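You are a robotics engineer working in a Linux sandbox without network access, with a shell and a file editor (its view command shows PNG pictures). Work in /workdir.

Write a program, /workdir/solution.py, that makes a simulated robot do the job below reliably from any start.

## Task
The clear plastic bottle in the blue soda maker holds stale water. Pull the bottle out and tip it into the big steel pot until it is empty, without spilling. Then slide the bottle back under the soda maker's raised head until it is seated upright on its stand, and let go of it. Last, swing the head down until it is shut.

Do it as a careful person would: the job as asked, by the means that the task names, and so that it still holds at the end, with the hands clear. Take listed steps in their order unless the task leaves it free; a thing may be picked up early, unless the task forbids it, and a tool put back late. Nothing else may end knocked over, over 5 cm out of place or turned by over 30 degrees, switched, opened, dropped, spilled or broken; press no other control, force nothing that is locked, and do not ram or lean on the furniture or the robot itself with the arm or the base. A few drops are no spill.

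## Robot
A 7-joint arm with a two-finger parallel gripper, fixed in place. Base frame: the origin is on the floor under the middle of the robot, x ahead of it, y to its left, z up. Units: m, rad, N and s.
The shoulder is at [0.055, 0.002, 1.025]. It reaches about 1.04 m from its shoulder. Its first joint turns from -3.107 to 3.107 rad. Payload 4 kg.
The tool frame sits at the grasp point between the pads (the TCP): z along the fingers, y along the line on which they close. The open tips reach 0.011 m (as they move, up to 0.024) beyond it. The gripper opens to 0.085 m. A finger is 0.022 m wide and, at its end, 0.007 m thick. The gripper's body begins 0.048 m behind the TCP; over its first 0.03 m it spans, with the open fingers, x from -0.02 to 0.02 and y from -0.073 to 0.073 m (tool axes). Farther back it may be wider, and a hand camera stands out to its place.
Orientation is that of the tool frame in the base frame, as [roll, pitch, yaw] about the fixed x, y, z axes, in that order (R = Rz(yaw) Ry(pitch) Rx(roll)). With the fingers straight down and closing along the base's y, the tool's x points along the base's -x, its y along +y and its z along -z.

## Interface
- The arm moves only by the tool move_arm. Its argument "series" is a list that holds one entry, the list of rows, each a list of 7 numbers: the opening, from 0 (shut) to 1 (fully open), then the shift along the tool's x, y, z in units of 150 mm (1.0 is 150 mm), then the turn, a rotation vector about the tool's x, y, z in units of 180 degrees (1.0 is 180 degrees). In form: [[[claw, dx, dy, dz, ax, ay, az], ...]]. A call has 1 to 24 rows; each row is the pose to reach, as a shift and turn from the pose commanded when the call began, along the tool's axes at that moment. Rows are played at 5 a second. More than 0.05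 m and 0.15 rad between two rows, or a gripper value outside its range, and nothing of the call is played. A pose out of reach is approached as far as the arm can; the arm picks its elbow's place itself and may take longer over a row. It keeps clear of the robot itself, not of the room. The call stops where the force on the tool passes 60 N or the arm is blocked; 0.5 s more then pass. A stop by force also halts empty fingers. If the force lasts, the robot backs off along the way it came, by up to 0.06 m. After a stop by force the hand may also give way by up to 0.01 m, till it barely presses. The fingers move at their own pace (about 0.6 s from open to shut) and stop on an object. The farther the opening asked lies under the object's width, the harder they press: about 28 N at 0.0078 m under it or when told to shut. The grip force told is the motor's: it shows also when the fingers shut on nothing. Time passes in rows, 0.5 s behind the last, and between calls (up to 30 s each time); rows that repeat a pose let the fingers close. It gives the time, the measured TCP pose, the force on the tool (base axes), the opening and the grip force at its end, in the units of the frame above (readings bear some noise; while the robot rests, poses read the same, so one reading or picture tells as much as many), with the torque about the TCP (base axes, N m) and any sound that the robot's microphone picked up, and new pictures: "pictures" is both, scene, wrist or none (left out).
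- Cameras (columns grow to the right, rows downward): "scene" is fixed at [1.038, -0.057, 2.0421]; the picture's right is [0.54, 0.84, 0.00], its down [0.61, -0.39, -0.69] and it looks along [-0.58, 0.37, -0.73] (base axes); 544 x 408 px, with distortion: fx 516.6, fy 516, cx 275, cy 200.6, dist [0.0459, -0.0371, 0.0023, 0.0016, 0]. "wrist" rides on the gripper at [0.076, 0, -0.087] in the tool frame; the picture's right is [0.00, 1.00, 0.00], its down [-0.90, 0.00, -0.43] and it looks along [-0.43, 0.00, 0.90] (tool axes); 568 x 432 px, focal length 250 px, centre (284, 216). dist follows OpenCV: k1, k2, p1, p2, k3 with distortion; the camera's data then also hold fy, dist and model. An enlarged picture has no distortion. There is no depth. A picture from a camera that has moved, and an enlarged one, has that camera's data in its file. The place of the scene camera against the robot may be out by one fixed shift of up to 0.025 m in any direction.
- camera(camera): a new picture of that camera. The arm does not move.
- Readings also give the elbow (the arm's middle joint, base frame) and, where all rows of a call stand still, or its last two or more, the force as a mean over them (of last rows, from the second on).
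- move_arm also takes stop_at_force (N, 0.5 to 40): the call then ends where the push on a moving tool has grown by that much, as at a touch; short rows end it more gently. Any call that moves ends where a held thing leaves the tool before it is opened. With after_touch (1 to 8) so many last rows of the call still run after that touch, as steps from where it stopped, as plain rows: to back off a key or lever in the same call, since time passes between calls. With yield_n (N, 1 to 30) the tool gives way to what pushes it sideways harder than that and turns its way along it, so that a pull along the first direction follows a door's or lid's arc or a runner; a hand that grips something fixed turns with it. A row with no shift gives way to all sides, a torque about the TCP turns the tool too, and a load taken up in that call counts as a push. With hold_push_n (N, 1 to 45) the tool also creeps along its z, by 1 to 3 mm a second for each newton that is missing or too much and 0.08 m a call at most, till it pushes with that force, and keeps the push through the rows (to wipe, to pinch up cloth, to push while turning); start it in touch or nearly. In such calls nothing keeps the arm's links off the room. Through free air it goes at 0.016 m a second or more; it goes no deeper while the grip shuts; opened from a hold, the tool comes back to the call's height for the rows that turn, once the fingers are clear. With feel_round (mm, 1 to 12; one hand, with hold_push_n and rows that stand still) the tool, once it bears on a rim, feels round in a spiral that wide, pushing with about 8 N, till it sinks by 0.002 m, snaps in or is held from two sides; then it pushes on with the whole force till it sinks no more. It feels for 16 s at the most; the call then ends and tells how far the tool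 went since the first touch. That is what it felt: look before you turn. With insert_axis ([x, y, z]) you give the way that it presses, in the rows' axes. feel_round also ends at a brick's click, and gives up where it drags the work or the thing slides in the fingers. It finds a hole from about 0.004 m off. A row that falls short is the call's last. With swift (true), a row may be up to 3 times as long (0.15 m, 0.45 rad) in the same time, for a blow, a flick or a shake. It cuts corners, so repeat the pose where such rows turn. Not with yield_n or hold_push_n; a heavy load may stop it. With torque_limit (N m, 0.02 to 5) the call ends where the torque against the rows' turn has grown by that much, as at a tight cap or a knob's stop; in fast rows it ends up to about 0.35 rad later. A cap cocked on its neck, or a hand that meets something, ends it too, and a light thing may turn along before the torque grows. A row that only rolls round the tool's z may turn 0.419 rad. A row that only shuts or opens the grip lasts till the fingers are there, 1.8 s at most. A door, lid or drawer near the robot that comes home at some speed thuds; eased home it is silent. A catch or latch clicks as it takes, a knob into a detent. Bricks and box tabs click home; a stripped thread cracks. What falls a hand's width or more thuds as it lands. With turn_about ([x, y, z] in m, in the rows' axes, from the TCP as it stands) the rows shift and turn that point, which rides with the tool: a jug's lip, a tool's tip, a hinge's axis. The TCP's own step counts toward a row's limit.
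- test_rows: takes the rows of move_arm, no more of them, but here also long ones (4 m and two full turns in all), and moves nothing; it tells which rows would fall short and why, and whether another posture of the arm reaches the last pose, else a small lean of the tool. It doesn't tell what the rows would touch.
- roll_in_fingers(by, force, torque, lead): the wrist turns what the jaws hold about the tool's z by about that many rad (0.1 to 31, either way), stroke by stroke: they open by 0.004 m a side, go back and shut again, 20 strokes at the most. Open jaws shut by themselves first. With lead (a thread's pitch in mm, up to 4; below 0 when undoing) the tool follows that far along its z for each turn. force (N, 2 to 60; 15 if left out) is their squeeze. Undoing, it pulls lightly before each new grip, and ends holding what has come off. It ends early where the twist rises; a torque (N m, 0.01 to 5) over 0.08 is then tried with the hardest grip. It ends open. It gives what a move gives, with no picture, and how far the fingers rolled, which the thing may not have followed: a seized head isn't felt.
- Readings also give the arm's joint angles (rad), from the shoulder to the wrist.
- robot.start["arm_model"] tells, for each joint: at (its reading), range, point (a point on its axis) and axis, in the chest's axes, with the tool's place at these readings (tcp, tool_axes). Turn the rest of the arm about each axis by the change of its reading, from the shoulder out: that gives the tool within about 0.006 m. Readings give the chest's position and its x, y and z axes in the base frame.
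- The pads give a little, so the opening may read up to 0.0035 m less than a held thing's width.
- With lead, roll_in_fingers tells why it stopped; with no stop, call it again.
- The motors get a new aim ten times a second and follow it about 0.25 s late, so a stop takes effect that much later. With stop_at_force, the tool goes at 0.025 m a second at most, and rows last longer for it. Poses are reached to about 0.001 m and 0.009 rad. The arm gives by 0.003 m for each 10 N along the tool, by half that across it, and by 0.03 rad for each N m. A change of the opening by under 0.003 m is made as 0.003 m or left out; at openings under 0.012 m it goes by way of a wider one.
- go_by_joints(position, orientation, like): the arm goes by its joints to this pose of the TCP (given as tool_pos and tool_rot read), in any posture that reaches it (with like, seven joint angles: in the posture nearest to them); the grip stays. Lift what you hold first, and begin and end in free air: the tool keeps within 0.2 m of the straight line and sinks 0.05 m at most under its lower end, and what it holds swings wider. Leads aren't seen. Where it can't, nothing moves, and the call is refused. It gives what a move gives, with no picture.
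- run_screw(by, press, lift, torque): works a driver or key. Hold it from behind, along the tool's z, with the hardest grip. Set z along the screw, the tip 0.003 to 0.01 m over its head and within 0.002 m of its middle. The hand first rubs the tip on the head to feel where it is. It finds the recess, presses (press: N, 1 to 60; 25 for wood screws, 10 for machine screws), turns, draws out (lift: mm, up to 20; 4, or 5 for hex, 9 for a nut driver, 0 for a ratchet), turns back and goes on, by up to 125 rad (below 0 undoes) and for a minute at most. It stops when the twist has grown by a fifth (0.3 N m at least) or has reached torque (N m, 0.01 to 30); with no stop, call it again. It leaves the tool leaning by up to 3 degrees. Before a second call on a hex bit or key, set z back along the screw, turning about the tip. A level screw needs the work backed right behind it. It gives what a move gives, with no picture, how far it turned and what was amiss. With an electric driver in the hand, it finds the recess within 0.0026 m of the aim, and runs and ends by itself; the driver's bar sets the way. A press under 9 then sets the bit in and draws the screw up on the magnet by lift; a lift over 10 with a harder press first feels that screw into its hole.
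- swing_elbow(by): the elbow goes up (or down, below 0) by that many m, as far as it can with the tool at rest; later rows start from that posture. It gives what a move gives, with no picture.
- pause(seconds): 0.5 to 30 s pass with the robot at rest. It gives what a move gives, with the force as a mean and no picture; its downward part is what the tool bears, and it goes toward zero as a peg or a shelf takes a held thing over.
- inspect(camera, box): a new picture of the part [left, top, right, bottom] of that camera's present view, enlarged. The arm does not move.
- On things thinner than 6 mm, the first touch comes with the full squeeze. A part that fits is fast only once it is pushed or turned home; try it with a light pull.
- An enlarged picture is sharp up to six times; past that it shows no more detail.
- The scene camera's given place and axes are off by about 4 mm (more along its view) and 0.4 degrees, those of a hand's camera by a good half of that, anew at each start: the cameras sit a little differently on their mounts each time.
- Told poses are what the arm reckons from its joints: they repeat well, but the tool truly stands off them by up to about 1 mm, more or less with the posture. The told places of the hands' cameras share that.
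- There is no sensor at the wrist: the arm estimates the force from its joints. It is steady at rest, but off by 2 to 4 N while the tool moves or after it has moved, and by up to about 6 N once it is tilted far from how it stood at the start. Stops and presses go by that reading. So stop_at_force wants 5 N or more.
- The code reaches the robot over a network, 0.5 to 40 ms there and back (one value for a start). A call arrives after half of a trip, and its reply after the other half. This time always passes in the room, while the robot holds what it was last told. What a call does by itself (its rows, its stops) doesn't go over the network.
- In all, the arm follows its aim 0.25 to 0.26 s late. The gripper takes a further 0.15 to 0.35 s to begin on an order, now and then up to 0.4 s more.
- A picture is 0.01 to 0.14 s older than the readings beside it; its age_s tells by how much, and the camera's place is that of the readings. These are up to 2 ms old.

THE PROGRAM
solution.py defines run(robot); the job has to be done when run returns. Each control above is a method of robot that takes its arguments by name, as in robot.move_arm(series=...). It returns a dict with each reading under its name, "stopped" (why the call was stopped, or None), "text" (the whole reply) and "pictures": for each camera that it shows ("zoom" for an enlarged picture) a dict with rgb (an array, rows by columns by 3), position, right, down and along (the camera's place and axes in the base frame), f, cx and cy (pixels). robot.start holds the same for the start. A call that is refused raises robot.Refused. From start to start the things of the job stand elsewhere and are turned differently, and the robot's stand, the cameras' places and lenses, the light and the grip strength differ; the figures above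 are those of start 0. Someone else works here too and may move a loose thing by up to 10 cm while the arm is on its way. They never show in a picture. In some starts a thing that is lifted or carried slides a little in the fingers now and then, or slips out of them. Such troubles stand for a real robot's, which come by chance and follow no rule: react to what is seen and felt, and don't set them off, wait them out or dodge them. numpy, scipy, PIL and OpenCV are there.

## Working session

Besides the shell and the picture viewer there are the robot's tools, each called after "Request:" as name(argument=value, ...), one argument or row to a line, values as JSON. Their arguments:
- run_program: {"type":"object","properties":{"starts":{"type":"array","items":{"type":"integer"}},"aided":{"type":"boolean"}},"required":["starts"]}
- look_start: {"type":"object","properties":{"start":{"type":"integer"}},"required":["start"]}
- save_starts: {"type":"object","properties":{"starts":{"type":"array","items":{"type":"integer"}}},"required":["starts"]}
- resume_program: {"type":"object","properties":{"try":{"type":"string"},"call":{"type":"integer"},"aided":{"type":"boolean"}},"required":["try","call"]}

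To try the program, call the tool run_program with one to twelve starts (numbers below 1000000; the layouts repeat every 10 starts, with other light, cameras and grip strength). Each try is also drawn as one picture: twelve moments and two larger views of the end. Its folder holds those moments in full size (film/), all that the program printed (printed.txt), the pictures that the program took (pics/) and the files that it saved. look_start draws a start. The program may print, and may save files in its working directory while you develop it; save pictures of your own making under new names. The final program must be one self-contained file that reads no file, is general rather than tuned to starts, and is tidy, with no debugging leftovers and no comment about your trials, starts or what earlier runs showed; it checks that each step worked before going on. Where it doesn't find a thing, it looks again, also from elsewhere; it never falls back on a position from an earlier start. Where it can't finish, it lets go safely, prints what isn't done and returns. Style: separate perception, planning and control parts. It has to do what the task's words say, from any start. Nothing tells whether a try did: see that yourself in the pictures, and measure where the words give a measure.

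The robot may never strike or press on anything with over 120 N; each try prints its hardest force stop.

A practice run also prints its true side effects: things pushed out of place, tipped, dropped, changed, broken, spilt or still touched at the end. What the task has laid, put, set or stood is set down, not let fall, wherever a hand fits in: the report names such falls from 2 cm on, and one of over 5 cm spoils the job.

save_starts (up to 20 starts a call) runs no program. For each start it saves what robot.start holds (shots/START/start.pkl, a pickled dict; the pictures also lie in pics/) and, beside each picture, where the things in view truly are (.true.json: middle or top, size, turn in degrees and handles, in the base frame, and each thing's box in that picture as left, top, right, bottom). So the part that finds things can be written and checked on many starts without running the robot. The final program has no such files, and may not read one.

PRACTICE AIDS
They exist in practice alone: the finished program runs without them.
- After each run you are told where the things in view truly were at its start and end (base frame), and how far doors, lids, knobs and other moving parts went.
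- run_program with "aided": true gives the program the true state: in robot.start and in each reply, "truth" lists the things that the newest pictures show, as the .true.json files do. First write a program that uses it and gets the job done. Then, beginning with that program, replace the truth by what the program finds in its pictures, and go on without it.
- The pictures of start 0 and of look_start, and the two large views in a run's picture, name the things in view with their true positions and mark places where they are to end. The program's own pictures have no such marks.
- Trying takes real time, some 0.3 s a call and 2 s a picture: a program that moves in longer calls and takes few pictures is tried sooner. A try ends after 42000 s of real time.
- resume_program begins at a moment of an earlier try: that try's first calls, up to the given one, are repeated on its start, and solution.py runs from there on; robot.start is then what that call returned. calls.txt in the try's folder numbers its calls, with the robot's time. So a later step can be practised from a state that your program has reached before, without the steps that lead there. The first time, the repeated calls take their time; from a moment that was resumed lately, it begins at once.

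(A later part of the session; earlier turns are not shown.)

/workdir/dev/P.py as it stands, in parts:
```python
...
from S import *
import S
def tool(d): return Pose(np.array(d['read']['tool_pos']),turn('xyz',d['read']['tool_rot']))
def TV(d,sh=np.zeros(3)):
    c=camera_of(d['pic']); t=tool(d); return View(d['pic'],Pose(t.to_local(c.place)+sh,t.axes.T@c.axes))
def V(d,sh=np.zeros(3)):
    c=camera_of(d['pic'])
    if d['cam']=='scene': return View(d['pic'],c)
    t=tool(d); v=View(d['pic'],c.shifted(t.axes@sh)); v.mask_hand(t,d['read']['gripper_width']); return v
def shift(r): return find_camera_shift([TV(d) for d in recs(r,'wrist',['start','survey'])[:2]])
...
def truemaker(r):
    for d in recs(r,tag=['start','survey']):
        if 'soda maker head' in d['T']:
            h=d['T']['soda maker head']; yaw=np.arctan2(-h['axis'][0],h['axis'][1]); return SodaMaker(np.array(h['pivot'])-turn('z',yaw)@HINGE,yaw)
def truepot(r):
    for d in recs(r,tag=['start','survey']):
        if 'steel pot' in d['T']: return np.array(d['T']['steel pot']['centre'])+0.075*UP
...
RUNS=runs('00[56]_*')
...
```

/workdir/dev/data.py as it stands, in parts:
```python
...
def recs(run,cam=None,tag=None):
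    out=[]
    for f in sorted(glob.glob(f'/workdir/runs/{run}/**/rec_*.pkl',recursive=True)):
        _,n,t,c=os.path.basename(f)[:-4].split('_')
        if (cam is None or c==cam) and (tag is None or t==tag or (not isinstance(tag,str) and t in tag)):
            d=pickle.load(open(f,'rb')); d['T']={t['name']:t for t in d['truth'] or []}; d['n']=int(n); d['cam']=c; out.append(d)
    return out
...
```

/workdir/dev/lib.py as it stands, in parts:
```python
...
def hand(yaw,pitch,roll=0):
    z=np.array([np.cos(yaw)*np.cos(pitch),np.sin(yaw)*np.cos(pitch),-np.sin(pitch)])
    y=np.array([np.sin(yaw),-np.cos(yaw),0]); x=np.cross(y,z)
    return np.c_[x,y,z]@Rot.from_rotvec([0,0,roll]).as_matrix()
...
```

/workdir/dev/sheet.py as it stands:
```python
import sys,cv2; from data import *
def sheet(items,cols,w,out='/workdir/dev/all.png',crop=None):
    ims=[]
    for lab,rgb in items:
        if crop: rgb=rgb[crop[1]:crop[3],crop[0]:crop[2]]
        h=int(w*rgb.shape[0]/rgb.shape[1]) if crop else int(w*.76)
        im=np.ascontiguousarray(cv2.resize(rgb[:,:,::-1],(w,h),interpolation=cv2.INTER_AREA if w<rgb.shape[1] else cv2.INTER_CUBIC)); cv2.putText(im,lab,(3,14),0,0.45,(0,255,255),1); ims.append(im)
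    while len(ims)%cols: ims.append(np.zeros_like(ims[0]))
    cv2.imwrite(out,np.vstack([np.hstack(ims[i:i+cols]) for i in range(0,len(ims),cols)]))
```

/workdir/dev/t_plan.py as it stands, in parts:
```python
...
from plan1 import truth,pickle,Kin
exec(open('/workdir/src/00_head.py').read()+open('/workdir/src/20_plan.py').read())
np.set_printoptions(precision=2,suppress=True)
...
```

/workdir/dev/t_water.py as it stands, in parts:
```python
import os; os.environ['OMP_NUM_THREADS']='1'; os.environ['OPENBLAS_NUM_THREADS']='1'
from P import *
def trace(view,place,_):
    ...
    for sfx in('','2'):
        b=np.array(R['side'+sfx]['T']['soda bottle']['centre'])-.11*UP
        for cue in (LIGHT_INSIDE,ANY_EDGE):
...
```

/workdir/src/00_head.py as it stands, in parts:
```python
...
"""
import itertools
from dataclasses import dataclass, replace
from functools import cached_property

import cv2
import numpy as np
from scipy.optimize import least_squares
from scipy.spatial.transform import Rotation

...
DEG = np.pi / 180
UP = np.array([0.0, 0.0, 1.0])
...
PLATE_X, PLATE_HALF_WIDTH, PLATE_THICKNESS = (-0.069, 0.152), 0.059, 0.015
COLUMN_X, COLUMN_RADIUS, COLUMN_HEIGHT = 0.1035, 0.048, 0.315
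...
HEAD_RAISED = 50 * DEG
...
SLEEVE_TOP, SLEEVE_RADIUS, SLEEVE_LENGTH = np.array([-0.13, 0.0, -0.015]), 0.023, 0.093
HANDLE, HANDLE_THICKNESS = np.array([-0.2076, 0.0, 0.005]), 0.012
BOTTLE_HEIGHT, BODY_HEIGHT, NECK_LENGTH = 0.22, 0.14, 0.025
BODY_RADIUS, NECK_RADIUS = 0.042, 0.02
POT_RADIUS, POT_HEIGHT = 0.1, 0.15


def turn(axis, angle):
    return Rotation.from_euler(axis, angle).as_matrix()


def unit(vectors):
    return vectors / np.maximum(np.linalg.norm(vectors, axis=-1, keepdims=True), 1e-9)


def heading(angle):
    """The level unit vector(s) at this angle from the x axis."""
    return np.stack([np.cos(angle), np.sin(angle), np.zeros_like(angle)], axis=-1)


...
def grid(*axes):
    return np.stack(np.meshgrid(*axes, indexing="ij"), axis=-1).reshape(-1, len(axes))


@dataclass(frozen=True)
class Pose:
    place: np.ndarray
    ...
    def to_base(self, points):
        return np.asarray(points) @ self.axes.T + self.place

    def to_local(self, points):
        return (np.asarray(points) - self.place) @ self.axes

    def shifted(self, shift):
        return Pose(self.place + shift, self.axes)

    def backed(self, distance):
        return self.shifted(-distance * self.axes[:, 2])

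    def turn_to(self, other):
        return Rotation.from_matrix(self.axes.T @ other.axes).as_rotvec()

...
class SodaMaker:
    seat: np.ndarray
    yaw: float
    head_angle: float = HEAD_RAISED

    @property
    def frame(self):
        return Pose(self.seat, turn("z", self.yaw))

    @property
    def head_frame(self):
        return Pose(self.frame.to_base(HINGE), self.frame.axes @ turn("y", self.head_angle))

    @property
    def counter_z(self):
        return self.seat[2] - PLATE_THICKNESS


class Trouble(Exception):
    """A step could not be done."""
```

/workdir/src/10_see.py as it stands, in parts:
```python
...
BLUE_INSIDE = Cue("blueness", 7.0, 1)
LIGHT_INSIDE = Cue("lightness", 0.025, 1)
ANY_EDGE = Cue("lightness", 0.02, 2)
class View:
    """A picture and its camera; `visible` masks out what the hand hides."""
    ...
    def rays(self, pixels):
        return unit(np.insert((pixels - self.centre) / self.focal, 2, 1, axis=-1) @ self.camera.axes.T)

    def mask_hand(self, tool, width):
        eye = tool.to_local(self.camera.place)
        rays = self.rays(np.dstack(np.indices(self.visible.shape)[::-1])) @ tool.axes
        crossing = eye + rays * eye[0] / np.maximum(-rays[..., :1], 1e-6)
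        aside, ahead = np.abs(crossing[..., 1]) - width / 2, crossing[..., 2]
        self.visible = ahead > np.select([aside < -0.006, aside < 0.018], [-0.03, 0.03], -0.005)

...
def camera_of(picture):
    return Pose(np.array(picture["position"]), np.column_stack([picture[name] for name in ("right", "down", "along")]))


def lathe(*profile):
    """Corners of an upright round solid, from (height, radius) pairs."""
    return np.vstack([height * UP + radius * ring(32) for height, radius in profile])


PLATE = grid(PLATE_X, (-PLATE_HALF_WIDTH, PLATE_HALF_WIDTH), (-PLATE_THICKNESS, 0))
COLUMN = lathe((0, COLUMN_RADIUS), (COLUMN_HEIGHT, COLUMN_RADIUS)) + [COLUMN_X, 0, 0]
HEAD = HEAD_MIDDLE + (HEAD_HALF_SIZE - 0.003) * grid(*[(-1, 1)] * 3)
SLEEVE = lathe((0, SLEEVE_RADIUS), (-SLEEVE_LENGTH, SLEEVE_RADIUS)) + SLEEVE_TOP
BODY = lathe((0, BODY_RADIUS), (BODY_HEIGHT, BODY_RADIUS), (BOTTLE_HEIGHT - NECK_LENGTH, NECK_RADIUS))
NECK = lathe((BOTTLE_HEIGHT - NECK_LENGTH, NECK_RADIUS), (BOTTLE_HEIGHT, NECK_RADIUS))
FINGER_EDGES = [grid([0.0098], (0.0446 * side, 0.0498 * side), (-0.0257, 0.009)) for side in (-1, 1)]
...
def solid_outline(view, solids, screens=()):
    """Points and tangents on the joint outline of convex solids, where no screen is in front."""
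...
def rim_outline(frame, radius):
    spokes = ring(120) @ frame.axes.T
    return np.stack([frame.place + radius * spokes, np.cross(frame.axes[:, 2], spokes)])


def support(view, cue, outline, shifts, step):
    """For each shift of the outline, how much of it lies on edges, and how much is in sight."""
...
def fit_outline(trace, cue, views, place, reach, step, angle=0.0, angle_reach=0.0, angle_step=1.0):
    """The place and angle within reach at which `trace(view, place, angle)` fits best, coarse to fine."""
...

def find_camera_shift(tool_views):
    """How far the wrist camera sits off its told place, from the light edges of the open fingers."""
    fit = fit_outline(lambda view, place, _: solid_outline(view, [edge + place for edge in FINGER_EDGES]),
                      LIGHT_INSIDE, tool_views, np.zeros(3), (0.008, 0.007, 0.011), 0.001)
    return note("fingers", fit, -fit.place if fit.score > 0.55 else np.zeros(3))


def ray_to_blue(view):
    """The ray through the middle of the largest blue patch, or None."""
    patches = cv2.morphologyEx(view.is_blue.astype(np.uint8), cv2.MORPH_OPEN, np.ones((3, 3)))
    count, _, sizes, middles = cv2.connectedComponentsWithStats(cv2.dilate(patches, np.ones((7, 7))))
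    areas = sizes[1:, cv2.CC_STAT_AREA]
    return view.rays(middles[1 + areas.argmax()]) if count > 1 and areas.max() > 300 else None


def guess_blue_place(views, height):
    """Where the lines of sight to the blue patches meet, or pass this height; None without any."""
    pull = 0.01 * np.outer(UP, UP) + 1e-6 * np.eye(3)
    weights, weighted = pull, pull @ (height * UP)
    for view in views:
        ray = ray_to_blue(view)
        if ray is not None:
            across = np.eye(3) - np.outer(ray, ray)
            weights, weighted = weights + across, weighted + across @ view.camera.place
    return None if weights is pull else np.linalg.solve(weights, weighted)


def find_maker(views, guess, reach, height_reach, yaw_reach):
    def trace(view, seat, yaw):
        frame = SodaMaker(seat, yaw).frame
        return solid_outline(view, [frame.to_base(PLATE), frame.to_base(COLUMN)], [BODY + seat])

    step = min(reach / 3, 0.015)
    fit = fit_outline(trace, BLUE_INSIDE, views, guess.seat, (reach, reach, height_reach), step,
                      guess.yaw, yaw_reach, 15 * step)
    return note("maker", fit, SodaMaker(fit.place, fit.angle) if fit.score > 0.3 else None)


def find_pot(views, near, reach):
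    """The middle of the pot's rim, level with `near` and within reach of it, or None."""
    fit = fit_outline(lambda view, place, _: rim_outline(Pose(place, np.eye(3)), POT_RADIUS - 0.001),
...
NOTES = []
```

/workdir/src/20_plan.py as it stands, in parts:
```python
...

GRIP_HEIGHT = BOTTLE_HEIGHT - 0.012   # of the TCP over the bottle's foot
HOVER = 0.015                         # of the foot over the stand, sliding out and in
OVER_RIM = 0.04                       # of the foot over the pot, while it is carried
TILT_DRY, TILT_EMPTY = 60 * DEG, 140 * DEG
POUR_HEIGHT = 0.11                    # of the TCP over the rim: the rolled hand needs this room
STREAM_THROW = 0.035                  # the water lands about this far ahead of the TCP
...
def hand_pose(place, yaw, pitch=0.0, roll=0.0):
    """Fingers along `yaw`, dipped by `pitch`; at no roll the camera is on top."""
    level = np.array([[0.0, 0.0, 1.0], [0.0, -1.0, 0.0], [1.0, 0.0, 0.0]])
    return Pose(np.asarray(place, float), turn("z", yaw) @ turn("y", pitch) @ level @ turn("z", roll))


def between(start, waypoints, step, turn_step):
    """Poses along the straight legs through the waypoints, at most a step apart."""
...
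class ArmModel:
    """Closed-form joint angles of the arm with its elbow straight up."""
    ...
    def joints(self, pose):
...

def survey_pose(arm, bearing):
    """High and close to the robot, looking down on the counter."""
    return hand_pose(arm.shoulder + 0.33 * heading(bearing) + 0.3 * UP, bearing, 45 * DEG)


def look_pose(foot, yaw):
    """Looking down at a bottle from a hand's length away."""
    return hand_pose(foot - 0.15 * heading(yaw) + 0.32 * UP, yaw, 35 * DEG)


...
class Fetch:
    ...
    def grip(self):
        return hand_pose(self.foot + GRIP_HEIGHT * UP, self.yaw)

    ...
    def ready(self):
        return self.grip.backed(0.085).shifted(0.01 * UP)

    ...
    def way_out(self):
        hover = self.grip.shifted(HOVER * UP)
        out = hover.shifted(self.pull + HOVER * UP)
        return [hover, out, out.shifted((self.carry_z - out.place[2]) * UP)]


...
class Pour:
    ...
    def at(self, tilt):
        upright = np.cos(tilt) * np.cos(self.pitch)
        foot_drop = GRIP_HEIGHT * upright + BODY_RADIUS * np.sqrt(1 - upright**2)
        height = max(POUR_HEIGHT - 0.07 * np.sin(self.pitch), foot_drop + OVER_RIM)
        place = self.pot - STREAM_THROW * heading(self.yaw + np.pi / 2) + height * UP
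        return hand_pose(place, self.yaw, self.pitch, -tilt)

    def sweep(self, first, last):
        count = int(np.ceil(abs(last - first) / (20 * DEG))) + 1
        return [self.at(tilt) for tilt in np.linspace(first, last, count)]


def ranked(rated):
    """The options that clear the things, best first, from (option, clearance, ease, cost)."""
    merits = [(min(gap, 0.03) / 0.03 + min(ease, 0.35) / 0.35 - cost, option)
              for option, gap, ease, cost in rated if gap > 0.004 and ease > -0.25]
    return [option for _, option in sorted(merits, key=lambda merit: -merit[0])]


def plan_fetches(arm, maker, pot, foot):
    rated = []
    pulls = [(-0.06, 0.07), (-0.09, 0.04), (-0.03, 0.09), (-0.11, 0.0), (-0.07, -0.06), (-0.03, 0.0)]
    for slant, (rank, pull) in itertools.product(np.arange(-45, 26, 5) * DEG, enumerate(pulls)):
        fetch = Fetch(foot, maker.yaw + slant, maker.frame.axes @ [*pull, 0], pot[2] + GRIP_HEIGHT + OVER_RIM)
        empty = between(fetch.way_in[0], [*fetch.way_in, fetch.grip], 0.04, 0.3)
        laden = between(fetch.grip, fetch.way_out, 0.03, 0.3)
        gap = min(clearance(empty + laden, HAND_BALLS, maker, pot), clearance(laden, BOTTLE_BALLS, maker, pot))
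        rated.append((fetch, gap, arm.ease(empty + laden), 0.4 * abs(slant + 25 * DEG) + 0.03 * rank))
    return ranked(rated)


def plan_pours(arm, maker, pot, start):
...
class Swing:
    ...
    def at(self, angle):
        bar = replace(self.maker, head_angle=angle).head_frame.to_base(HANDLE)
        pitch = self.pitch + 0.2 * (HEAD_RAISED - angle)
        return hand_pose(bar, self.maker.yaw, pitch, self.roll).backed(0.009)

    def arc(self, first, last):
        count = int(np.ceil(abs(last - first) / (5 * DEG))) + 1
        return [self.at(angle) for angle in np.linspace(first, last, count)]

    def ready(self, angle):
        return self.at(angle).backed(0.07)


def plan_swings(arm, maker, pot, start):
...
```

```bash
cd /workdir; python - <<'EOF'
s=open('src/10_see.py').read()
a=s.index("def find_camera_shift")
s=s[:a]+'''def find_camera_shift(tool_views):
    """How far the wrist camera sits off its told place, from the light edges of the open fingers."""
    fit = fit_outline(lambda view, place, _: solid_outline(view, [edge + place for edge in FINGER_EDGES]),
                      LIGHT_INSIDE, tool_views, np.zeros(3), (0.008, 0.007, 0.011), 0.001)
    return -fit.place if fit.score > 0.55 else np.zeros(3)


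def ray_to_blue(view):
    """The ray through the middle of the largest blue patch, or None."""
    patches = cv2.morphologyEx(view.is_blue.astype(np.uint8), cv2.MORPH_OPEN, np.ones((3, 3)))
    count, _, sizes, middles = cv2.connectedComponentsWithStats(cv2.dilate(patches, np.ones((7, 7))))
    areas = sizes[1:, cv2.CC_STAT_AREA]
    return view.rays(middles[1 + areas.argmax()]) if count > 1 and areas.max() > 300 else None


def find_blue_place(views, height):
    """Where the lines of sight to the blue patches meet, or else pass this height; None without any."""
    leaning = 0.01 * np.outer(UP, UP) + 1e-6 * np.eye(3)
    weights, weighted = [leaning], [leaning @ (height * UP)]
    for view in views:
        ray = ray_to_blue(view)
        if ray is not None:
            weights.append(np.eye(3) - np.outer(ray, ray))
            weighted.append(weights[-1] @ view.camera.place)
    return np.linalg.solve(sum(weights), sum(weighted)) if len(weights) > 1 else None


def refine_maker(views, guess, reach, height_reach, yaw_reach):
    """The soda maker, within reach of the guess, from its column and its plate; or None."""
    def trace(view, seat, yaw):
        frame = SodaMaker(seat, yaw).frame
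        return solid_outline(view, [frame.to_base(PLATE), frame.to_base(COLUMN)], [BODY + seat])

    step = min(reach / 3, 0.015)
    fit = fit_outline(trace, BLUE_INSIDE, views, guess.seat, (reach, reach, height_reach), step,
                      guess.yaw, yaw_reach, 15 * step)
    return SodaMaker(fit.place, fit.angle) if fit.score > 0.3 else None


def find_maker(views, facing):
    """The soda maker to a few centimetres, given a point that it roughly faces; or None."""
    middle = find_blue_place(views, facing[2])
    if middle is None:
        return None
    yaw = np.arctan2(middle[1] - facing[1], middle[0] - facing[0])
    guess = SodaMaker(middle - 0.7 * COLUMN_X * heading(yaw) - 0.6 * COLUMN_HEIGHT * UP, yaw)
    return refine_maker(views, guess, 0.11, 0.11, 50 * DEG)


def find_pot(views, near, reach):
    """The middle of the pot's rim, level with `near` and within reach of it, or None."""
    fit = fit_outline(lambda view, place, _: rim_outline(Pose(place, np.eye(3)), POT_RADIUS - 0.001),
                      ANY_EDGE, views, near, (reach, reach, 0), 0.004)
    return fit.place if fit.score > 0.57 else None


def find_bottle(views, near, reach, height_reach):
    """The foot of the standing bottle, within reach of `near`, or None."""
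    fit = fit_outline(lambda view, foot, _: solid_outline(view, [BODY + foot, NECK + foot]),
                      LIGHT_INSIDE, views, near, (reach, reach, height_reach), max(0.004, reach / 20))
    return fit.place if fit.score > 0.52 else None


def find_water(views, foot):
    """How high the water stands in the bottle, from the far edge of its surface; 0 if there is none."""
    def trace(view, place, _):
        points, tangents = rim_outline(Pose(place, np.eye(3)), BODY_RADIUS - 0.0015)
        away = unit((place - view.camera.place) * [1, 1, 0])
        return np.stack([points, -tangents])[:, (points - place) @ away > 0.3 * BODY_RADIUS]

    fit = fit_outline(trace, LIGHT_INSIDE, views, foot + BODY_HEIGHT / 2 * UP, (0, 0, BODY_HEIGHT / 2 - 0.008), 0.001)
    return fit.place[2] - foot[2] if fit.score > 0.38 else 0.0


def find_slip(tool_view):
    """How the held bottle has moved in the fingers, from the ring of its mouth."""
    def trace(view, place, pivot):
        return rim_outline(Pose(place, turn("y", np.pi / 2 + pivot)), NECK_RADIUS - 0.0005)

    mouth = np.array([BOTTLE_HEIGHT - GRIP_HEIGHT - 0.001, 0, 0.001])
    kept = fit_outline(trace, ANY_EDGE, [tool_view], mouth, (0.002, 0.001, 0.003), 0.001, -DEG, 3 * DEG, 1.5 * DEG)
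    moved = fit_outline(trace, ANY_EDGE, [tool_view], np.zeros(3), (0.016, 0, 0.016), 0.001, 0.0, 24 * DEG, 2 * DEG)
    if moved.score < max(kept.score + 0.06, 0.4):
        return Slip()
    return Slip(mouth[0] - moved.place[0], moved.place[2] - mouth[2], moved.angle)


def find_head_angle(views, maker):
    """How far the head is raised, or None."""
    def trace(view, seat, angle):
        frame = SodaMaker(seat, maker.yaw, angle).head_frame
        return solid_outline(view, [frame.to_base(HEAD), frame.to_base(SLEEVE)])

    fit = fit_outline(trace, ANY_EDGE, views, maker.seat, (0.001, 0.001, 0), 0.001, 25 * DEG, 32 * DEG, DEG / 2)
    return fit.angle if fit.score > 0.3 else None


class Eyes:
    """Takes the pictures."""

    def __init__(self, robot):
        self.robot = robot
        tool, camera = tool_pose_of(robot.start), camera_of(robot.start["pictures"]["wrist"])
        self.mount = Pose(tool.to_local(camera.place), tool.axes.T @ camera.axes)
        self.shift = np.zeros(3)

    def _picture(self, camera):
        return self.robot.camera(camera=camera)["pictures"][camera]

    def calibrate(self):
        pictures = [self.robot.start["pictures"]["wrist"], self._picture("wrist")]
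        self.shift = find_camera_shift([View(picture, self.mount) for picture in pictures])

    def scene(self):
        picture = self._picture("scene")
        return View(picture, camera_of(picture))

    def wrist(self, opening):
        picture = self._picture("wrist")
        camera = camera_of(picture)
        tool_axes = camera.axes @ self.mount.axes.T
        view = View(picture, camera.shifted(tool_axes @ self.shift))
        view.mask_hand(Pose(camera.place - tool_axes @ self.mount.place, tool_axes), opening)
        return view

    def in_hand(self):
        """The wrist camera's view, with its camera placed in the tool frame."""
        return View(self._picture("wrist"), self.mount.shifted(self.shift))


'''
open('src/10_see.py','w').write(s)

s=open('src/00_head.py').read()
s=s.replace("from scipy.optimize import least_squares\n","")
s=s.replace("POT_RADIUS, POT_HEIGHT = 0.1, 0.15\n","GRIP_HEIGHT = BOTTLE_HEIGHT - 0.012\nPOT_RADIUS, POT_HEIGHT = 0.1, 0.15\n")
s=s.replace('''@dataclass(frozen=True)
class SodaMaker:''','''def tool_pose_of(reading):
    return Pose(np.array(reading["tool_pos"]), turn("xyz", reading["tool_rot"]))


@dataclass(frozen=True)
class SodaMaker:''')
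s=s.replace('''    @property
    def counter_z(self):
        return self.seat[2] - PLATE_THICKNESS

''','''    def ground_below(self, point):
        """The point of the plate, or else of the counter, that lies under this one."""
        x, y, _ = self.frame.to_local(point)
        on_plate = PLATE_X[0] < x < PLATE_X[1] and abs(y) < PLATE_HALF_WIDTH
        return self.frame.to_base([x, y, 0 if on_plate else -PLATE_THICKNESS])


@dataclass(frozen=True)
class Slip:
    """The held bottle's mouth has gone down and toward the fingertips; its foot has swung toward them."""
    down: float = 0.0
    ahead: float = 0.0
    pivot: float = 0.0

    @property
    def is_harmless(self):
        return self.down < 0.005 and abs(self.ahead) < 0.008 and abs(self.pivot) < 8 * DEG

''')
open('src/00_head.py','w').write(s)

s=open('src/20_plan.py').read()
a=s.index("GRIP_HEIGHT = "); b=s.index("POUR_HEIGHT =")
s=s[:a]+'''HOVER, RISE = 0.018, 0.03             # of the foot over the stand, and further as it is pulled out
OVER_RIM = 0.04                       # of the foot over the pot, while it is carried
TILT_DRAINED, TILT_LAST = 120 * DEG, 140 * DEG
'''+s[b:]
s=s.replace("TILT_EMPTY","TILT_LAST").replace("hover.shifted(self.pull + HOVER * UP)","hover.shifted(self.pull + RISE * UP)")
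s=s.replace('''    @property
    def way_in(self):
        return [look_pose(self.foot, self.yaw), self.ready]
''','''    @property
    def way_in(self):
        return [look_pose(self.foot, self.yaw), self.ready]

    def landing(self, slip):
        """The grip that puts the foot in its place although the bottle has slipped; gravity undoes part of a pivot."""
        return self.grip.backed(slip.ahead + GRIP_HEIGHT * np.sin(0.5 * slip.pivot))
''')
s=s.replace('''def ranked(rated):''','''def dry_tilt(water_height):
    """A tilt some ten degrees short of the one at which this much water starts to run."""
    return (86 - 190 * water_height) * DEG


def tilt_of(pose):
    return float(np.arccos(np.clip(pose.axes[2, 0], -1, 1)))


def ranked(rated):''')
s=s.replace("def plan_fetches(arm, maker, pot, foot):","def plan_fetches(arm, maker, pot, foot, onward=()):").replace("between(fetch.grip, fetch.way_out, 0.03, 0.3)","between(fetch.grip, [*fetch.way_out, *onward], 0.03, 0.3)")
open('src/20_plan.py','w').write(s)
EOF
cat > src/30_hand.py <<'EOF'
# ======================================================================================
# Control
# ======================================================================================

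class Hand:
    """Moves the tool through poses given in the base frame."""
    MAX_ROWS, SHIFT_UNIT, FULL_OPENING = 24, 0.15, 0.085

    def __init__(self, robot):
        self.robot = robot
        self.reading = robot.start
        self.opening = self.FULL_OPENING

    @property
    def pose(self):
        return tool_pose_of(self.reading)

    @property
    def width(self):
        return self.reading["gripper_width"]

    def holds(self, thickness):
        return self.opening == 0 and abs(self.width - thickness) < 0.007

    def _series(self, poses):
        here = self.pose
        return [[[self.opening / self.FULL_OPENING, *(here.to_local(pose.place) / self.SHIFT_UNIT).tolist(),
                  *(here.turn_to(pose) / np.pi).tolist()] for pose in poses]]

    def can_follow(self, waypoints):
        return "every row is in reach" in self.robot.test_rows(series=self._series(waypoints))["text"]

    def try_move(self, waypoints, step=0.03, turn_step=0.1, **options):
        """Goes through the waypoints, by at most a step in each row; returns why it was stopped, or None."""
        poses = between(self.pose, waypoints, step, turn_step)
        for first in range(0, len(poses), self.MAX_ROWS):
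            self.reading = self.robot.move_arm(series=self._series(poses[first:first + self.MAX_ROWS]), **options)
            if self.reading["stopped"]:
                return self.reading["stopped"]
        return None

    def move(self, waypoints, step=0.03, turn_step=0.1):
        stopped = self.try_move(waypoints, step, turn_step)
        if stopped:
            raise Trouble(f"the arm was stopped ({stopped})")
        aim = waypoints[-1]
        if np.linalg.norm(aim.place - self.pose.place) > 0.012 or np.linalg.norm(self.pose.turn_to(aim)) > 0.1:
            raise Trouble("the arm fell short of its aim")

    def move_by_joints(self, pose, like):
        angles = Rotation.from_matrix(pose.axes).as_euler("xyz")
        try:
            self.reading = self.robot.go_by_joints(position=pose.place.tolist(), orientation=angles.tolist(),
                                                   like=like.tolist())
        except self.robot.Refused:
            self.move([pose])
        if self.reading["stopped"]:
            raise Trouble(f"the arm was stopped ({self.reading['stopped']})")

    def open_to(self, opening):
        self.opening = opening
        self.reading = self.robot.move_arm(series=self._series([self.pose] * 2))

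    def wait(self, seconds):
        self.reading = self.robot.pause(seconds=seconds)


EOF
cat > src/40_job.py <<'EOF'
class Job:
    """The steps of the job, each checked before the next one begins."""
    TRIES, TRIPS = 3, 8
    WELL_SEATED, SEATED, SHUT = 0.004, 0.008, 2 * DEG
    MOVED, MOVED_AT_MOST = 0.018, 0.13

    def __init__(self, robot):
        self.hand, self.eyes, self.arm = Hand(robot), Eyes(robot), ArmModel(robot.start)
        self.maker = self.foot = self.pot = None
        self.scene_error = None   # how far off the scene camera sees the pot
        self.water = 0.0
        self.emptied = self.seated = self.shut = False

    def do(self):
        self.find_soda_maker()
        self.survey()
        self.empty_and_seat_bottle()
        self.shut_head()

    def undone(self):
        steps = [("emptying the bottle", self.emptied), ("seating it", self.seated), ("shutting the head", self.shut)]
        return [name for name, done in steps if not done]

    def first_in_reach(self, plans, way_of):
        for plan in plans[:15]:
            if self.hand.can_follow(way_of(plan)):
                return plan
        raise Trouble("no clear way is in reach")

    # ---- Looking

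    def look_from(self, *poses):
        views = []
        for pose in poses:
            self.hand.move([pose])
            views.append(self.eyes.wrist(self.hand.width))
        return views

    def find_soda_maker(self):
        facing = self.arm.shoulder + 0.1 * UP
        blue = find_blue_place([self.eyes.scene()], facing[2])
        start = self.hand.pose
        bearing = self.arm.bearing(start.place if blue is None else blue)
        self.hand.move([raised_pose(self.arm, start)])
        for aside in np.array([0, 25, -25, 50, -50]) * DEG:
            pose = survey_pose(self.arm, bearing + aside)
            self.hand.move_by_joints(pose, self.arm.joints(pose))
            self.maker = find_maker([self.eyes.scene(), self.eyes.wrist(self.hand.width)], facing)
            if self.maker is not None:
                self.eyes.calibrate()
                return
        raise Trouble("the soda maker is not in sight")

    def survey(self):
        """Places the soda maker, the bottle and the pot, from above and from the front."""
        for aside in np.array([0, -15, 15]) * DEG:
            views = self.look_from(survey_pose(self.arm, self.arm.bearing(self.maker.seat) + aside),
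                                   look_pose(self.maker.seat, self.maker.yaw + aside))
            maker = refine_maker(views, self.maker, 0.045, 0.045, 15 * DEG)
            foot = None if maker is None else find_bottle(views, maker.seat, self.MOVED_AT_MOST, 0.03)
            if foot is None:
                continue
            self.maker = maker
            self.take_heights_from(foot, views)
            self.pot = find_pot(views, self.maker.frame.to_base([-0.2, 0, POT_HEIGHT - PLATE_THICKNESS]), 0.35)
            if self.pot is not None:
                seen = find_pot([self.eyes.scene()], self.pot, 0.07)
                self.scene_error = None if seen is None else seen - self.pot
                return
        raise Trouble("the standing bottle and the pot are not both in sight")

    def take_heights_from(self, foot, views):
        """The bottle's outline tells the height of its ground better than the soda maker's does."""
        rise = foot[2] - self.maker.ground_below(foot)[2]
        levelled = replace(self.maker, seat=self.maker.seat + rise * UP)
        self.foot, self.maker = foot, refine_maker(views, levelled, 0.009, 0, 3 * DEG) or levelled

    def examine_bottle(self, poses):
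        views = self.look_from(*poses)
        foot = find_bottle(views, self.foot, 0.05, 0.006)
        if foot is None:
            raise Trouble("the bottle does not stand where it was")
        self.take_heights_from(foot, views)
        self.water = find_water(views, foot)

    def follow_pot(self):
        """Notes it if the scene camera shows that the pot has been moved."""
        if self.scene_error is not None:
            seen = find_pot([self.eyes.scene()], self.pot + self.scene_error, self.MOVED_AT_MOST)
            if seen is not None and np.linalg.norm(seen - self.scene_error - self.pot) > self.MOVED:
                print("The pot has been moved.")
                self.pot = seen - self.scene_error

    def bottle_is_held_well(self):
        well = self.hand.holds(2 * NECK_RADIUS) and find_slip(self.eyes.in_hand()).is_harmless
        if not well:
            print("The bottle has slipped in the fingers.")
        return well

    # ---- The bottle

    def empty_and_seat_bottle(self):
        for trips_left in reversed(range(self.TRIPS)):
            try:
                self.make_trip()
            except Trouble as trouble:
                print(f"Looking again: {trouble}.")
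                self.let_go()
                self.hand.move([look_pose(self.maker.seat, self.maker.yaw)])
                self.survey()
                continue
            self.emptied = self.emptied and not self.water
            offset = np.linalg.norm(self.foot - self.maker.seat)
            if self.emptied and offset < (self.WELL_SEATED if trips_left > 2 else self.SEATED):
                self.seated = True
                return
        raise Trouble("the bottle did not end up empty on its seat")

    def make_trip(self):
        """Takes the bottle, empties it if need be and if the grip is good, and stands it on its seat."""
        fetch = self.take_bottle()
        if not self.emptied and self.bottle_is_held_well():
            self.hand.move(fetch.way_out[1:], 0.018)
            try:
                self.empty_bottle()
            finally:
                fetch = self.carry_back()
                self.set_down(fetch)
        else:
            fetch = replace(fetch, foot=self.maker.seat)
            self.set_down(fetch)
        self.examine_bottle(fetch.way_in[::-1])

    def plan_fetch(self):
        return self.first_in_reach(plan_fetches(self.arm, self.maker, self.pot, self.foot),
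                                   lambda fetch: [*fetch.way_in, fetch.grip, *fetch.way_out])

    def take_bottle(self):
        for _ in range(self.TRIES):
            fetch, pot = self.plan_fetch(), self.pot
            self.examine_bottle(fetch.way_in)
            self.follow_pot()
            if max(np.linalg.norm(self.foot - fetch.foot), np.linalg.norm(self.pot - pot)) < 0.01:
                break
        else:
            raise Trouble("the things do not stay in place")
        fetch = replace(fetch, foot=self.foot)
        self.hand.move([fetch.ready, fetch.grip], 0.015)
        self.hand.open_to(0)
        if not self.hand.holds(2 * NECK_RADIUS):
            raise Trouble("the fingers missed the bottle's neck")
        self.hand.move(fetch.way_out[:1], 0.005)
        return fetch

    def empty_bottle(self):
        """Pours once the pot is seen under the mouth; leaves the bottle full if the grip has gone bad."""
        self.follow_pot()
        for _ in range(self.TRIES):
            pour = self.first_in_reach(plan_pours(self.arm, self.maker, self.pot, self.hand.pose),
                                       lambda plan: plan.sweep(0, TILT_LAST))
            self.hand.move([pour.at(0)], 0.02, 0.07)
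            if not self.bottle_is_held_well():
                return
            try:
                self.tip(pour)
            finally:
                self.hand.move(pour.sweep(tilt_of(self.hand.pose), 0), 0.02)
            if self.emptied:
                return

    def tip(self, pour):
        dry = dry_tilt(self.water or BODY_HEIGHT / 2)
        views = []
        for first, last in (0, dry - 20 * DEG), (dry - 20 * DEG, dry):
            self.hand.move(pour.sweep(first, last), 0.02, 0.06)
            views.append(self.eyes.wrist(self.hand.width))
        pot = find_pot(views, self.pot, self.MOVED_AT_MOST)
        if pot is None:
            raise Trouble("the pot is not under the bottle")
        if np.linalg.norm(pot - self.pot) > self.MOVED:
            print("The pot is not where it was.")
            self.pot = pot
            return
        self.hand.move(pour.sweep(dry, TILT_DRAINED), 0.02, 0.015)
        self.hand.move(pour.sweep(TILT_DRAINED, TILT_LAST), 0.02, 0.05)
        self.hand.wait(2)
        self.emptied = self.hand.holds(2 * NECK_RADIUS)

    def carry_back(self):
        self.follow_pot()
        fetch = self.first_in_reach(plan_fetches(self.arm, self.maker, self.pot, self.maker.seat, [self.hand.pose]),
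                                    lambda plan: [*plan.way_out[::-1], plan.grip, *plan.way_in[::-1]])
        self.hand.move(fetch.way_out[:0:-1], 0.02, 0.07)
        return fetch

    def set_down(self, fetch):
        """Slides the bottle in under the head, lowers it till it stands, and lets go."""
        if not self.hand.holds(2 * NECK_RADIUS):
            raise Trouble("the bottle has left the fingers")
        slip = find_slip(self.eyes.in_hand())
        landing = fetch.landing(slip)
        self.hand.move([landing.shifted((HOVER + max(slip.down, 0)) * UP)], 0.015)
        for _ in range(self.TRIES):
            self.hand.try_move([landing.shifted(-0.007 * UP)], 0.0015, stop_at_force=6)
            height = self.hand.pose.place[2] - landing.place[2]
            if height < 0.004 or height < 0.006 + find_slip(self.eyes.in_hand()).down:
                break
        if abs(slip.pivot) > 8 * DEG:
            self.hand.try_move([fetch.grip.backed(slip.ahead).shifted(height * UP)], 0.004, stop_at_force=15)
        self.hand.open_to(Hand.FULL_OPENING)
        self.foot = fetch.foot

    # ---- The head

    def head_angle(self):
        angle = find_head_angle([self.eyes.wrist(self.hand.width)], self.maker)
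        if angle is None:
            angle = find_head_angle(self.look_from(self.hand.pose.backed(0.04)), self.maker)
        if angle is None:
            raise Trouble("the head is not in sight")
        return angle

    def shut_head(self):
        front = look_pose(self.maker.seat, self.maker.yaw)
        self.hand.move([front, front.shifted(-0.04 * heading(self.maker.yaw))])
        swing = self.first_in_reach(plan_swings(self.arm, self.maker, self.pot, self.hand.pose),
                                    lambda plan: [plan.ready(HEAD_RAISED), *plan.arc(HEAD_RAISED, 0), plan.ready(0)])
        self.hand.move([swing.ready(HEAD_RAISED)])
        angle = self.head_angle()
        for _ in range(self.TRIES):
            self.swing_down(swing, angle)
            angle = self.head_angle()
            if angle < self.SHUT:
                self.shut = True
                break
        foot = find_bottle(self.look_from(self.hand.pose.backed(0.03)), self.foot, 0.03, 0)
        self.seated = foot is not None and np.linalg.norm(foot - self.maker.seat) < 1.5 * self.SEATED

    def swing_down(self, swing, angle):
        opening, nearly = HANDLE_THICKNESS + 0.022, min(angle, 6 * DEG)
        self.hand.open_to(opening)
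        self.hand.move([swing.ready(angle), swing.at(angle)], 0.012)
        self.hand.open_to(0)
        if self.hand.holds(HANDLE_THICKNESS) and not self.hand.try_move(swing.arc(angle, nearly), 0.01):
            self.hand.try_move(swing.arc(nearly, -4 * DEG), 0.002, stop_at_force=9)
        self.hand.open_to(opening)
        self.hand.move([self.hand.pose.backed(0.07)], 0.02)

    def let_go(self):
        """Frees the hand wherever it is: a held bottle is first lowered till something bears it."""
        if self.hand.holds(2 * NECK_RADIUS):
            here = self.hand.pose
            ground = self.maker.ground_below(here.place)
            upright = hand_pose(here.place, np.arctan2(here.axes[1, 2], here.axes[0, 2]))
            self.hand.try_move([upright, Pose(ground + (GRIP_HEIGHT - 0.005) * UP, upright.axes)], 0.004,
                               stop_at_force=8)
        self.hand.open_to(Hand.FULL_OPENING)
        self.hand.try_move([self.hand.pose.backed(0.07)], 0.02)


def run(robot):
    job = Job(robot)
    try:
        job.do()
    except (Trouble, robot.Refused) as trouble:
        print(f"Giving up: {trouble}.")
        with contextlib.suppress(robot.Refused):
            job.let_go()
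    print(f"Not done: {', '.join(job.undone())}." if job.undone() else "Done.")
EOF
python - <<'EOF'
s=open('/workdir/src/20_plan.py').read()
s=s.replace('''def survey_pose(arm''','''def raised_pose(arm, pose):
    """The same hand, drawn up and in, above the things on the counter."""
    return Pose(arm.shoulder + 0.3 * heading(arm.bearing(pose.place)) + 0.22 * UP, pose.axes)


def survey_pose(arm''')
open('/workdir/src/20_plan.py','w').write(s)
s=open('/workdir/src/00_head.py').read()
s=s.replace("import itertools\n","import contextlib\nimport itertools\n").replace("from functools import cached_property\n","")
open('/workdir/src/00_head.py','w').write(s)
s=open('/workdir/dev/P.py').read()
s=s.replace("import S\n","import S\nNOTES=[]\n_fo=S.fit_outline\ndef fit_outline(*a,**k):\n    f=_fo(*a,**k); NOTES.append(('',f)); return f\nS.fit_outline=fit_outline\n")
s="import os; os.environ['OMP_NUM_THREADS']='1'; os.environ['OPENBLAS_NUM_THREADS']='1'\n"+s
open('/workdir/dev/P.py','w').write(s)
EOF
cd dev; cat > t_all.py <<'EOF'
from P import *
E=[]
for r in RUNS:
    m=truemaker(r); sh=shift(r); e=[]; R={d['tag']:d for d in recs(r,'wrist')}; D={k:V(d,sh) for k,d in R.items()}; pot=truepot(r)
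    t=time.time()
    L=lambda p,q:[*((p-q)@m.frame.axes*1e3),last().score*100]
    sc=V(recs(r,'scene','survey')[0])
    k=find_maker([sc,V(R['survey'])],np.array([.055,0,1.125])); e+=[np.linalg.norm(k.seat-m.seat)*1e3,last().score*100]
    vs=[D['survey'],D['front']]
    k=refine_maker(vs,k,.045,.045,15*DEG); f=find_bottle(vs,k.seat,.13,.03); e+=L(f,m.seat)
    k=refine_maker(vs,replace(k,seat=np.r_[k.seat[:2],f[2]]),.009,0,3*DEG); e+=L(k.seat,f)[:2]+[(k.yaw-m.yaw)/DEG]
    p=find_pot(vs,k.frame.to_base([-.2,0,.135]),.35); e+=[np.linalg.norm(p-pot)*1e3]
    for sfx in('','2'):
        b=np.array(R['side'+sfx]['T']['soda bottle']['centre'])-.11*UP
        vs=[D['side'+sfx],D['ready'+sfx]]; f=find_bottle(vs,k.seat,.05,.006); e+=L(f,b)[2:]
        k=refine_maker(vs,replace(k,seat=np.r_[k.seat[:2],f[2]]),.009,0,3*DEG); e+=L(k.seat-m.seat,f-b)[:2]+[(k.yaw-m.yaw)/DEG]; e+=[find_water(vs,f)*1e3,last().score*100]
    for tg in('head','shut'): find_head_angle([D[tg]],k); e+=[last().angle/DEG,last().score*100]
    f2=find_bottle([D['shut']],f,.03,0); e+=[np.linalg.norm(last().place-f)*1e3,last().score*100]
    E.append(e); print('%-2s'%r[9:],' '.join('%4.1f'%x for x in e),'%.1f'%(time.time()-t))
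for f in(np.mean,np.std): print(' '*2,' '.join('%4.1f'%x for x in f(E,0)))
EOF
python t_all.py
```

```text
0   1.7 53.9 -1.4  0.3  3.8 90.5  1.9 -0.3 -0.0  4.7  2.3 74.4  1.0 -0.1 -0.0 36.5 50.0  2.8 74.0  0.7 -0.4  0.3  0.0  3.1 49.2 60.5 -0.5 59.4  1.0 62.9 2.7
1  10.6 49.7 -3.5 -0.9  3.1 90.8  1.7 -0.4 -0.2  3.5 -0.4 74.3 -0.4  0.0 -0.2 32.0 61.8  1.1 78.2  1.0  0.2 -0.9  0.0  1.1 50.2 60.2 -0.8 51.4  0.5 63.2 2.6
2   6.5 43.6 -0.2 -0.4  1.1 93.7 -0.1  0.0 -0.1  3.0  0.6 74.1  0.6  0.0 -0.1 34.5 60.7  1.6 77.8  0.8  0.7 -0.4  0.0  5.6 49.2 66.9 -0.7 53.4  3.8 61.9 2.6
3  78.4 43.2  1.3  0.4  0.4 92.6  1.4 -0.0 -0.4  2.4 -0.1 77.2 -0.9  0.4  0.3 32.0 60.6 -0.1 77.6 -0.4  0.4  0.3  0.0 -0.3 50.0 61.8 -2.5 54.5  4.7 68.7 2.6
4  14.3 44.2 -0.6 -0.7 -1.7 91.4 -1.9  0.0 -0.6  2.7 -0.7 79.4 -1.0  0.9 -0.6 28.5 60.4 -0.2 78.5 -0.6  0.9 -0.3  0.0  5.5 50.5 58.6  0.0 55.9  2.8 68.5 2.7
5   2.7 57.9 -3.5  1.6  2.4 93.8  1.3 -0.4 -0.0  2.8 -0.6 82.5  0.4  0.4 -0.0 36.0 63.6  0.9 83.8  1.6 -0.4 -0.0  0.0  1.9 49.8 63.8 -2.8 52.9  2.0 63.1 2.7
6  15.8 68.6 -0.7  1.3  2.6 92.4  0.7  0.4 -0.3  4.1  0.6 78.6  0.7  0.8 -0.6 32.0 59.8  0.6 78.6  2.1  1.0 -0.6  0.0 15.0 50.0 60.3 -0.5 50.7  1.1 61.5 2.8
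7  19.0 41.9 -0.7  0.4  0.7 91.4  1.6  0.0 -0.3  1.8  1.2 78.5 -0.8  0.5  0.0 34.0 64.2  3.7 80.0  0.6 -1.5  0.0  0.0  6.8 49.0 58.3 -4.3 50.3  2.7 64.9 2.7
8  27.9 50.0 -3.2 -0.9  3.2 92.6  2.2 -0.0 -0.3  3.3 -0.3 76.5 -0.5  1.1 -0.6 34.5 61.7  0.7 77.8  0.4  0.7 -0.6  0.0 19.8 49.8 63.1 -0.7 51.7  1.8 65.9 2.8
19 10.5 52.0 -2.1  0.9  2.6 92.4  2.5 -0.9 -0.1  3.7 -0.4 72.4  0.4 -0.7  0.3 30.5 60.1  0.1 72.3  0.5 -0.6  0.3  0.0  5.5 50.0 58.8 -2.5 52.6  2.2 64.8 2.7
2   6.1 43.7 -0.2 -0.4  1.7 93.1 -0.1  0.4 -0.1  3.2  0.2 73.2 -0.4  0.6 -0.1 33.5 59.5  0.7 73.2  0.4 -0.4 -0.1  0.0  4.6 50.0 64.8 -0.0 58.2  2.9 63.2 2.7
10  4.1 44.5  0.9 -1.6 -4.1 90.0 -2.5  1.2 -0.7  5.4 -0.1 69.3  1.0  1.0 -1.0 31.5 50.6 -0.6 71.2  0.7 -0.5 -0.7  0.0  7.4 50.8 52.0 -2.2 49.6  2.0 67.3 2.7
11 19.5 52.4  0.5  0.7 -0.2 92.2 -0.9 -0.4 -0.1  3.8 -1.2 74.7 -0.4  0.8 -0.4 36.5 60.8 -1.2 75.6 -0.2 -0.1 -0.1  0.0 -2.0 50.2 62.3 -1.2 62.5  0.0 66.6 2.7
12 25.2 59.4  1.2  2.0 -0.9 92.4 -0.2  0.4 -0.5  3.0  0.6 74.7  1.6 -0.1 -0.2 34.5 63.0  0.1 73.9  0.0  0.6 -0.2  0.0  5.7 50.0 63.5 -1.5 54.5  2.2 62.4 2.7
13  4.8 65.6  2.4  0.3  1.0 91.9  1.1  0.0 -0.3  4.4 -0.0 80.2  0.5 -0.9  0.2 34.0 57.7 -0.0 78.8  0.0 -0.4  0.2  0.0  2.6 49.8 62.6 -2.0 56.9  2.5 70.1 2.8
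14  5.6 50.4 -0.6 -0.1  0.2 91.3  0.4 -0.6 -0.3  1.8 -0.3 76.8 -1.2 -0.2  0.4 28.5 63.5 -1.3 77.2  0.2  0.1  0.0  0.0  7.6 50.5 60.7  0.3 59.2  2.0 67.9 2.7
15 14.0 50.0  1.0  0.5 -0.4 91.4 -0.5 -0.4 -0.2  2.5  0.1 81.2  0.5  0.2 -0.5 38.0 61.3 -0.4 80.3 -0.7  0.4 -0.2  0.0  0.4 50.2 57.8  0.0 66.4  1.5 61.5 2.6
16 41.4 61.5 -0.8 -0.3  0.8 91.9  0.0 -0.4 -0.6  2.6  0.3 78.0 -0.1  0.5 -0.9 31.0 60.6  0.3 78.6  0.2  0.8 -0.9  0.0  4.1 50.2 58.9 -0.0 57.5  3.3 63.0 2.8
17  3.3 64.3 -1.1 -1.6 -1.4 89.7 -0.4 -0.2 -0.8  4.5 -1.4 78.4 -1.3 -0.0 -0.2 29.5 64.1 -0.9 79.1  0.2 -0.3 -0.2  0.0 -5.0 50.5 58.0 -0.0 62.9  2.7 63.5 2.7
18 15.5 59.1 -2.3  0.0 -0.8 92.6 -0.3 -0.8  0.0  3.1  0.2 77.6  1.0  0.3 -1.0 30.0 59.0  0.2 85.7 -0.4  0.9 -1.0  0.0  6.9 50.2 64.7 -1.0 56.8  1.8 65.3 2.7
   16.4 52.8 -0.7  0.1  0.7 91.9  0.4 -0.1 -0.3  3.3  0.0 76.6  0.0  0.3 -0.3 32.9 60.2  0.4 77.6  0.3  0.1 -0.3  0.0  4.8 50.0 60.9 -1.2 55.9  2.2 64.8
   17.2  8.0  1.6  0.9  1.9  1.1  1.3  0.5  0.2  0.9  0.8  3.1  0.8  0.5  0.4  2.7  3.7  1.2  3.5  0.7  0.6  0.4  0.0  5.3  0.4  3.2  1.2  4.5  1.1  2.6
```

```bash
cd /workdir/dev; cat > t_head.py <<'EOF'
from P import *
data=[]
for r in RUNS:
    m=truemaker(r); sh=shift(r)
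    for d in recs(r,'wrist',['head','shut']): data.append((replace(m,head_angle=0 if d['tag']=='shut' else 49.8*DEG),V(d,sh)))
def shapes(p):
    x0,x1,w,z0,z1,r,sr,sl=p*1e-3
    H=(grid((x0+r,x1-r),(r-w,w-r),(z0+r,z1-r))[:,None]+r*unit(grid(*[(-1,0,1)]*3))).reshape(-1,3)
    return H,lathe((0,sr),(-sl,sr))+SLEEVE_TOP
def cost(p):
    sh=shapes(p); s=[support(v,ANY_EDGE,solid_outline(v,[m.head_frame.to_base(x) for x in sh]),np.zeros((1,3)),.002)[:,0] for m,v in data]; s=np.sum(s,0); return -s[0]/s[1]
p=np.array([-175,20,40,-15,25,9,23,93.])
for it in range(3):
  for k in range(8):
    ds=np.arange(-3,3.1,.5); c=[cost(p+np.eye(8)[k]*d) for d in ds]; p[k]+=ds[np.argmin(c)]
  print(p,cost(p))
S.HEAD,S.SLEEVE=shapes(p); rs=np.random.RandomState(0)
A=np.array([[find_head_angle([v],replace(m,seat=m.seat+rs.randn(3)*.001,yaw=m.yaw+rs.randn()*.006))/DEG,last().score*100] for m,v in data]); print(A[::2].T,A[1::2].T,sep='\n')
EOF
python t_head.py & cat > t_c.py <<'EOF'
from P import *
for r in RUNS:
    m=truemaker(r); sh=shift(r); d=recs(r,'wrist','survey')[0]
    k=find_maker([V(recs(r,'scene','survey')[0]),V(d)],np.array([.055,0,1.125])); a=m.frame.to_local(k.seat)*1e3
    k=refine_maker([V(d,sh)],k,.03,.08,10*DEG); print(r,a,m.frame.to_local(k.seat)*1e3)
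EOF
python t_c.py; wait
```

```text
[-176.5   17.    37.5  -13.5   23.5    7.5   23.    92.5] -0.609170699296634
[-179.    14.    38.   -12.5   23.     7.5   23.    92.5] -0.6506134946005253
[-179.5   11.    38.   -12.5   23.     7.5   23.    92.5] -0.6566831667742565
[[49.7 50.  50.  49.7 50.  50.  50.8 49.8 50.  49.8 49.8 49.5 49.8 50.5 49.8 49.5 50.2 50.2 50.  49.7]
 [66.8 66.  71.3 67.2 65.9 67.9 65.8 67.  67.3 64.6 69.4 66.4 67.8 69.3 67.1 68.9 63.  66.2 65.9 70. ]]
[[ 0.7  0.3  0.2  0.5  0.3  1.  -0.7  1.  -2.   0.7 -0.  -0.5 -1.  -0.5  0.7  0.5  0.7  0.5  0.5  0.3]
 [71.6 66.  69.  65.1 64.2 69.2 64.1 67.9 65.4 66.  68.6 54.9 66.1 54.6 66.3 63.6 66.1 65.9 66.7 65.4]]
005_start0 [-1.4 -1.   0. ] [ 8.3 -1.9 -8.7]
005_start1 [  1.3   2.  -10.3] [ 3.1  0.7 -9.1]
005_start2 [ 5.6  1.  -3.2] [-0.1  0.1  2.5]
005_start3 [ 48.8  -3.7 -61.2] [13.4  0.   0.6]
005_start4 [-6.4  3.5 12.3] [ 3.8 -1.3 -9.9]
005_start5 [2.1 1.6 0.6] [  4.9   5.3 -14.7]
005_start6 [-0.7 -0.6 15.8] [1.5 2.2 0.8]
005_start7 [-7.3  5.7 16.5] [  9.   -2.2 -15. ]
005_start8 [ 12.2   4.8 -24.6] [ 3.   1.3 -8.1]
005_start19 [-3.3 -1.3  9.9] [  9.1  -2.6 -16.9]
006_start2 [ 5.6  1.5 -2. ] [0.2 0.2 0.8]
006_start10 [-3.   2.8 -0. ] [  4.9  -1.2 -14.4]
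006_start11 [-3.9 -5.3 18.4] [ 2.1  0.1 -1.9]
006_start12 [-10.6   2.4  22.7] [-1.3  2.1  4.6]
006_start13 [2.5 0.3 4.1] [12.5 -0.3  2.5]
006_start14 [ 3.3 -3.1 -3.3] [  8.8  -1.1 -14. ]
006_start15 [  6.9  -0.3 -12.2] [ 2.9 -0.3 -1.9]
006_start16 [-15.3  -4.5  38.1] [ 0.3 -0.7 -2.8]
006_start17 [-0.6 -2.7 -1.9] [  9.1  -4.4 -18.5]
006_start18 [14.7  0.5 -4.6] [ 0.2 -0.4 -4.3]
```

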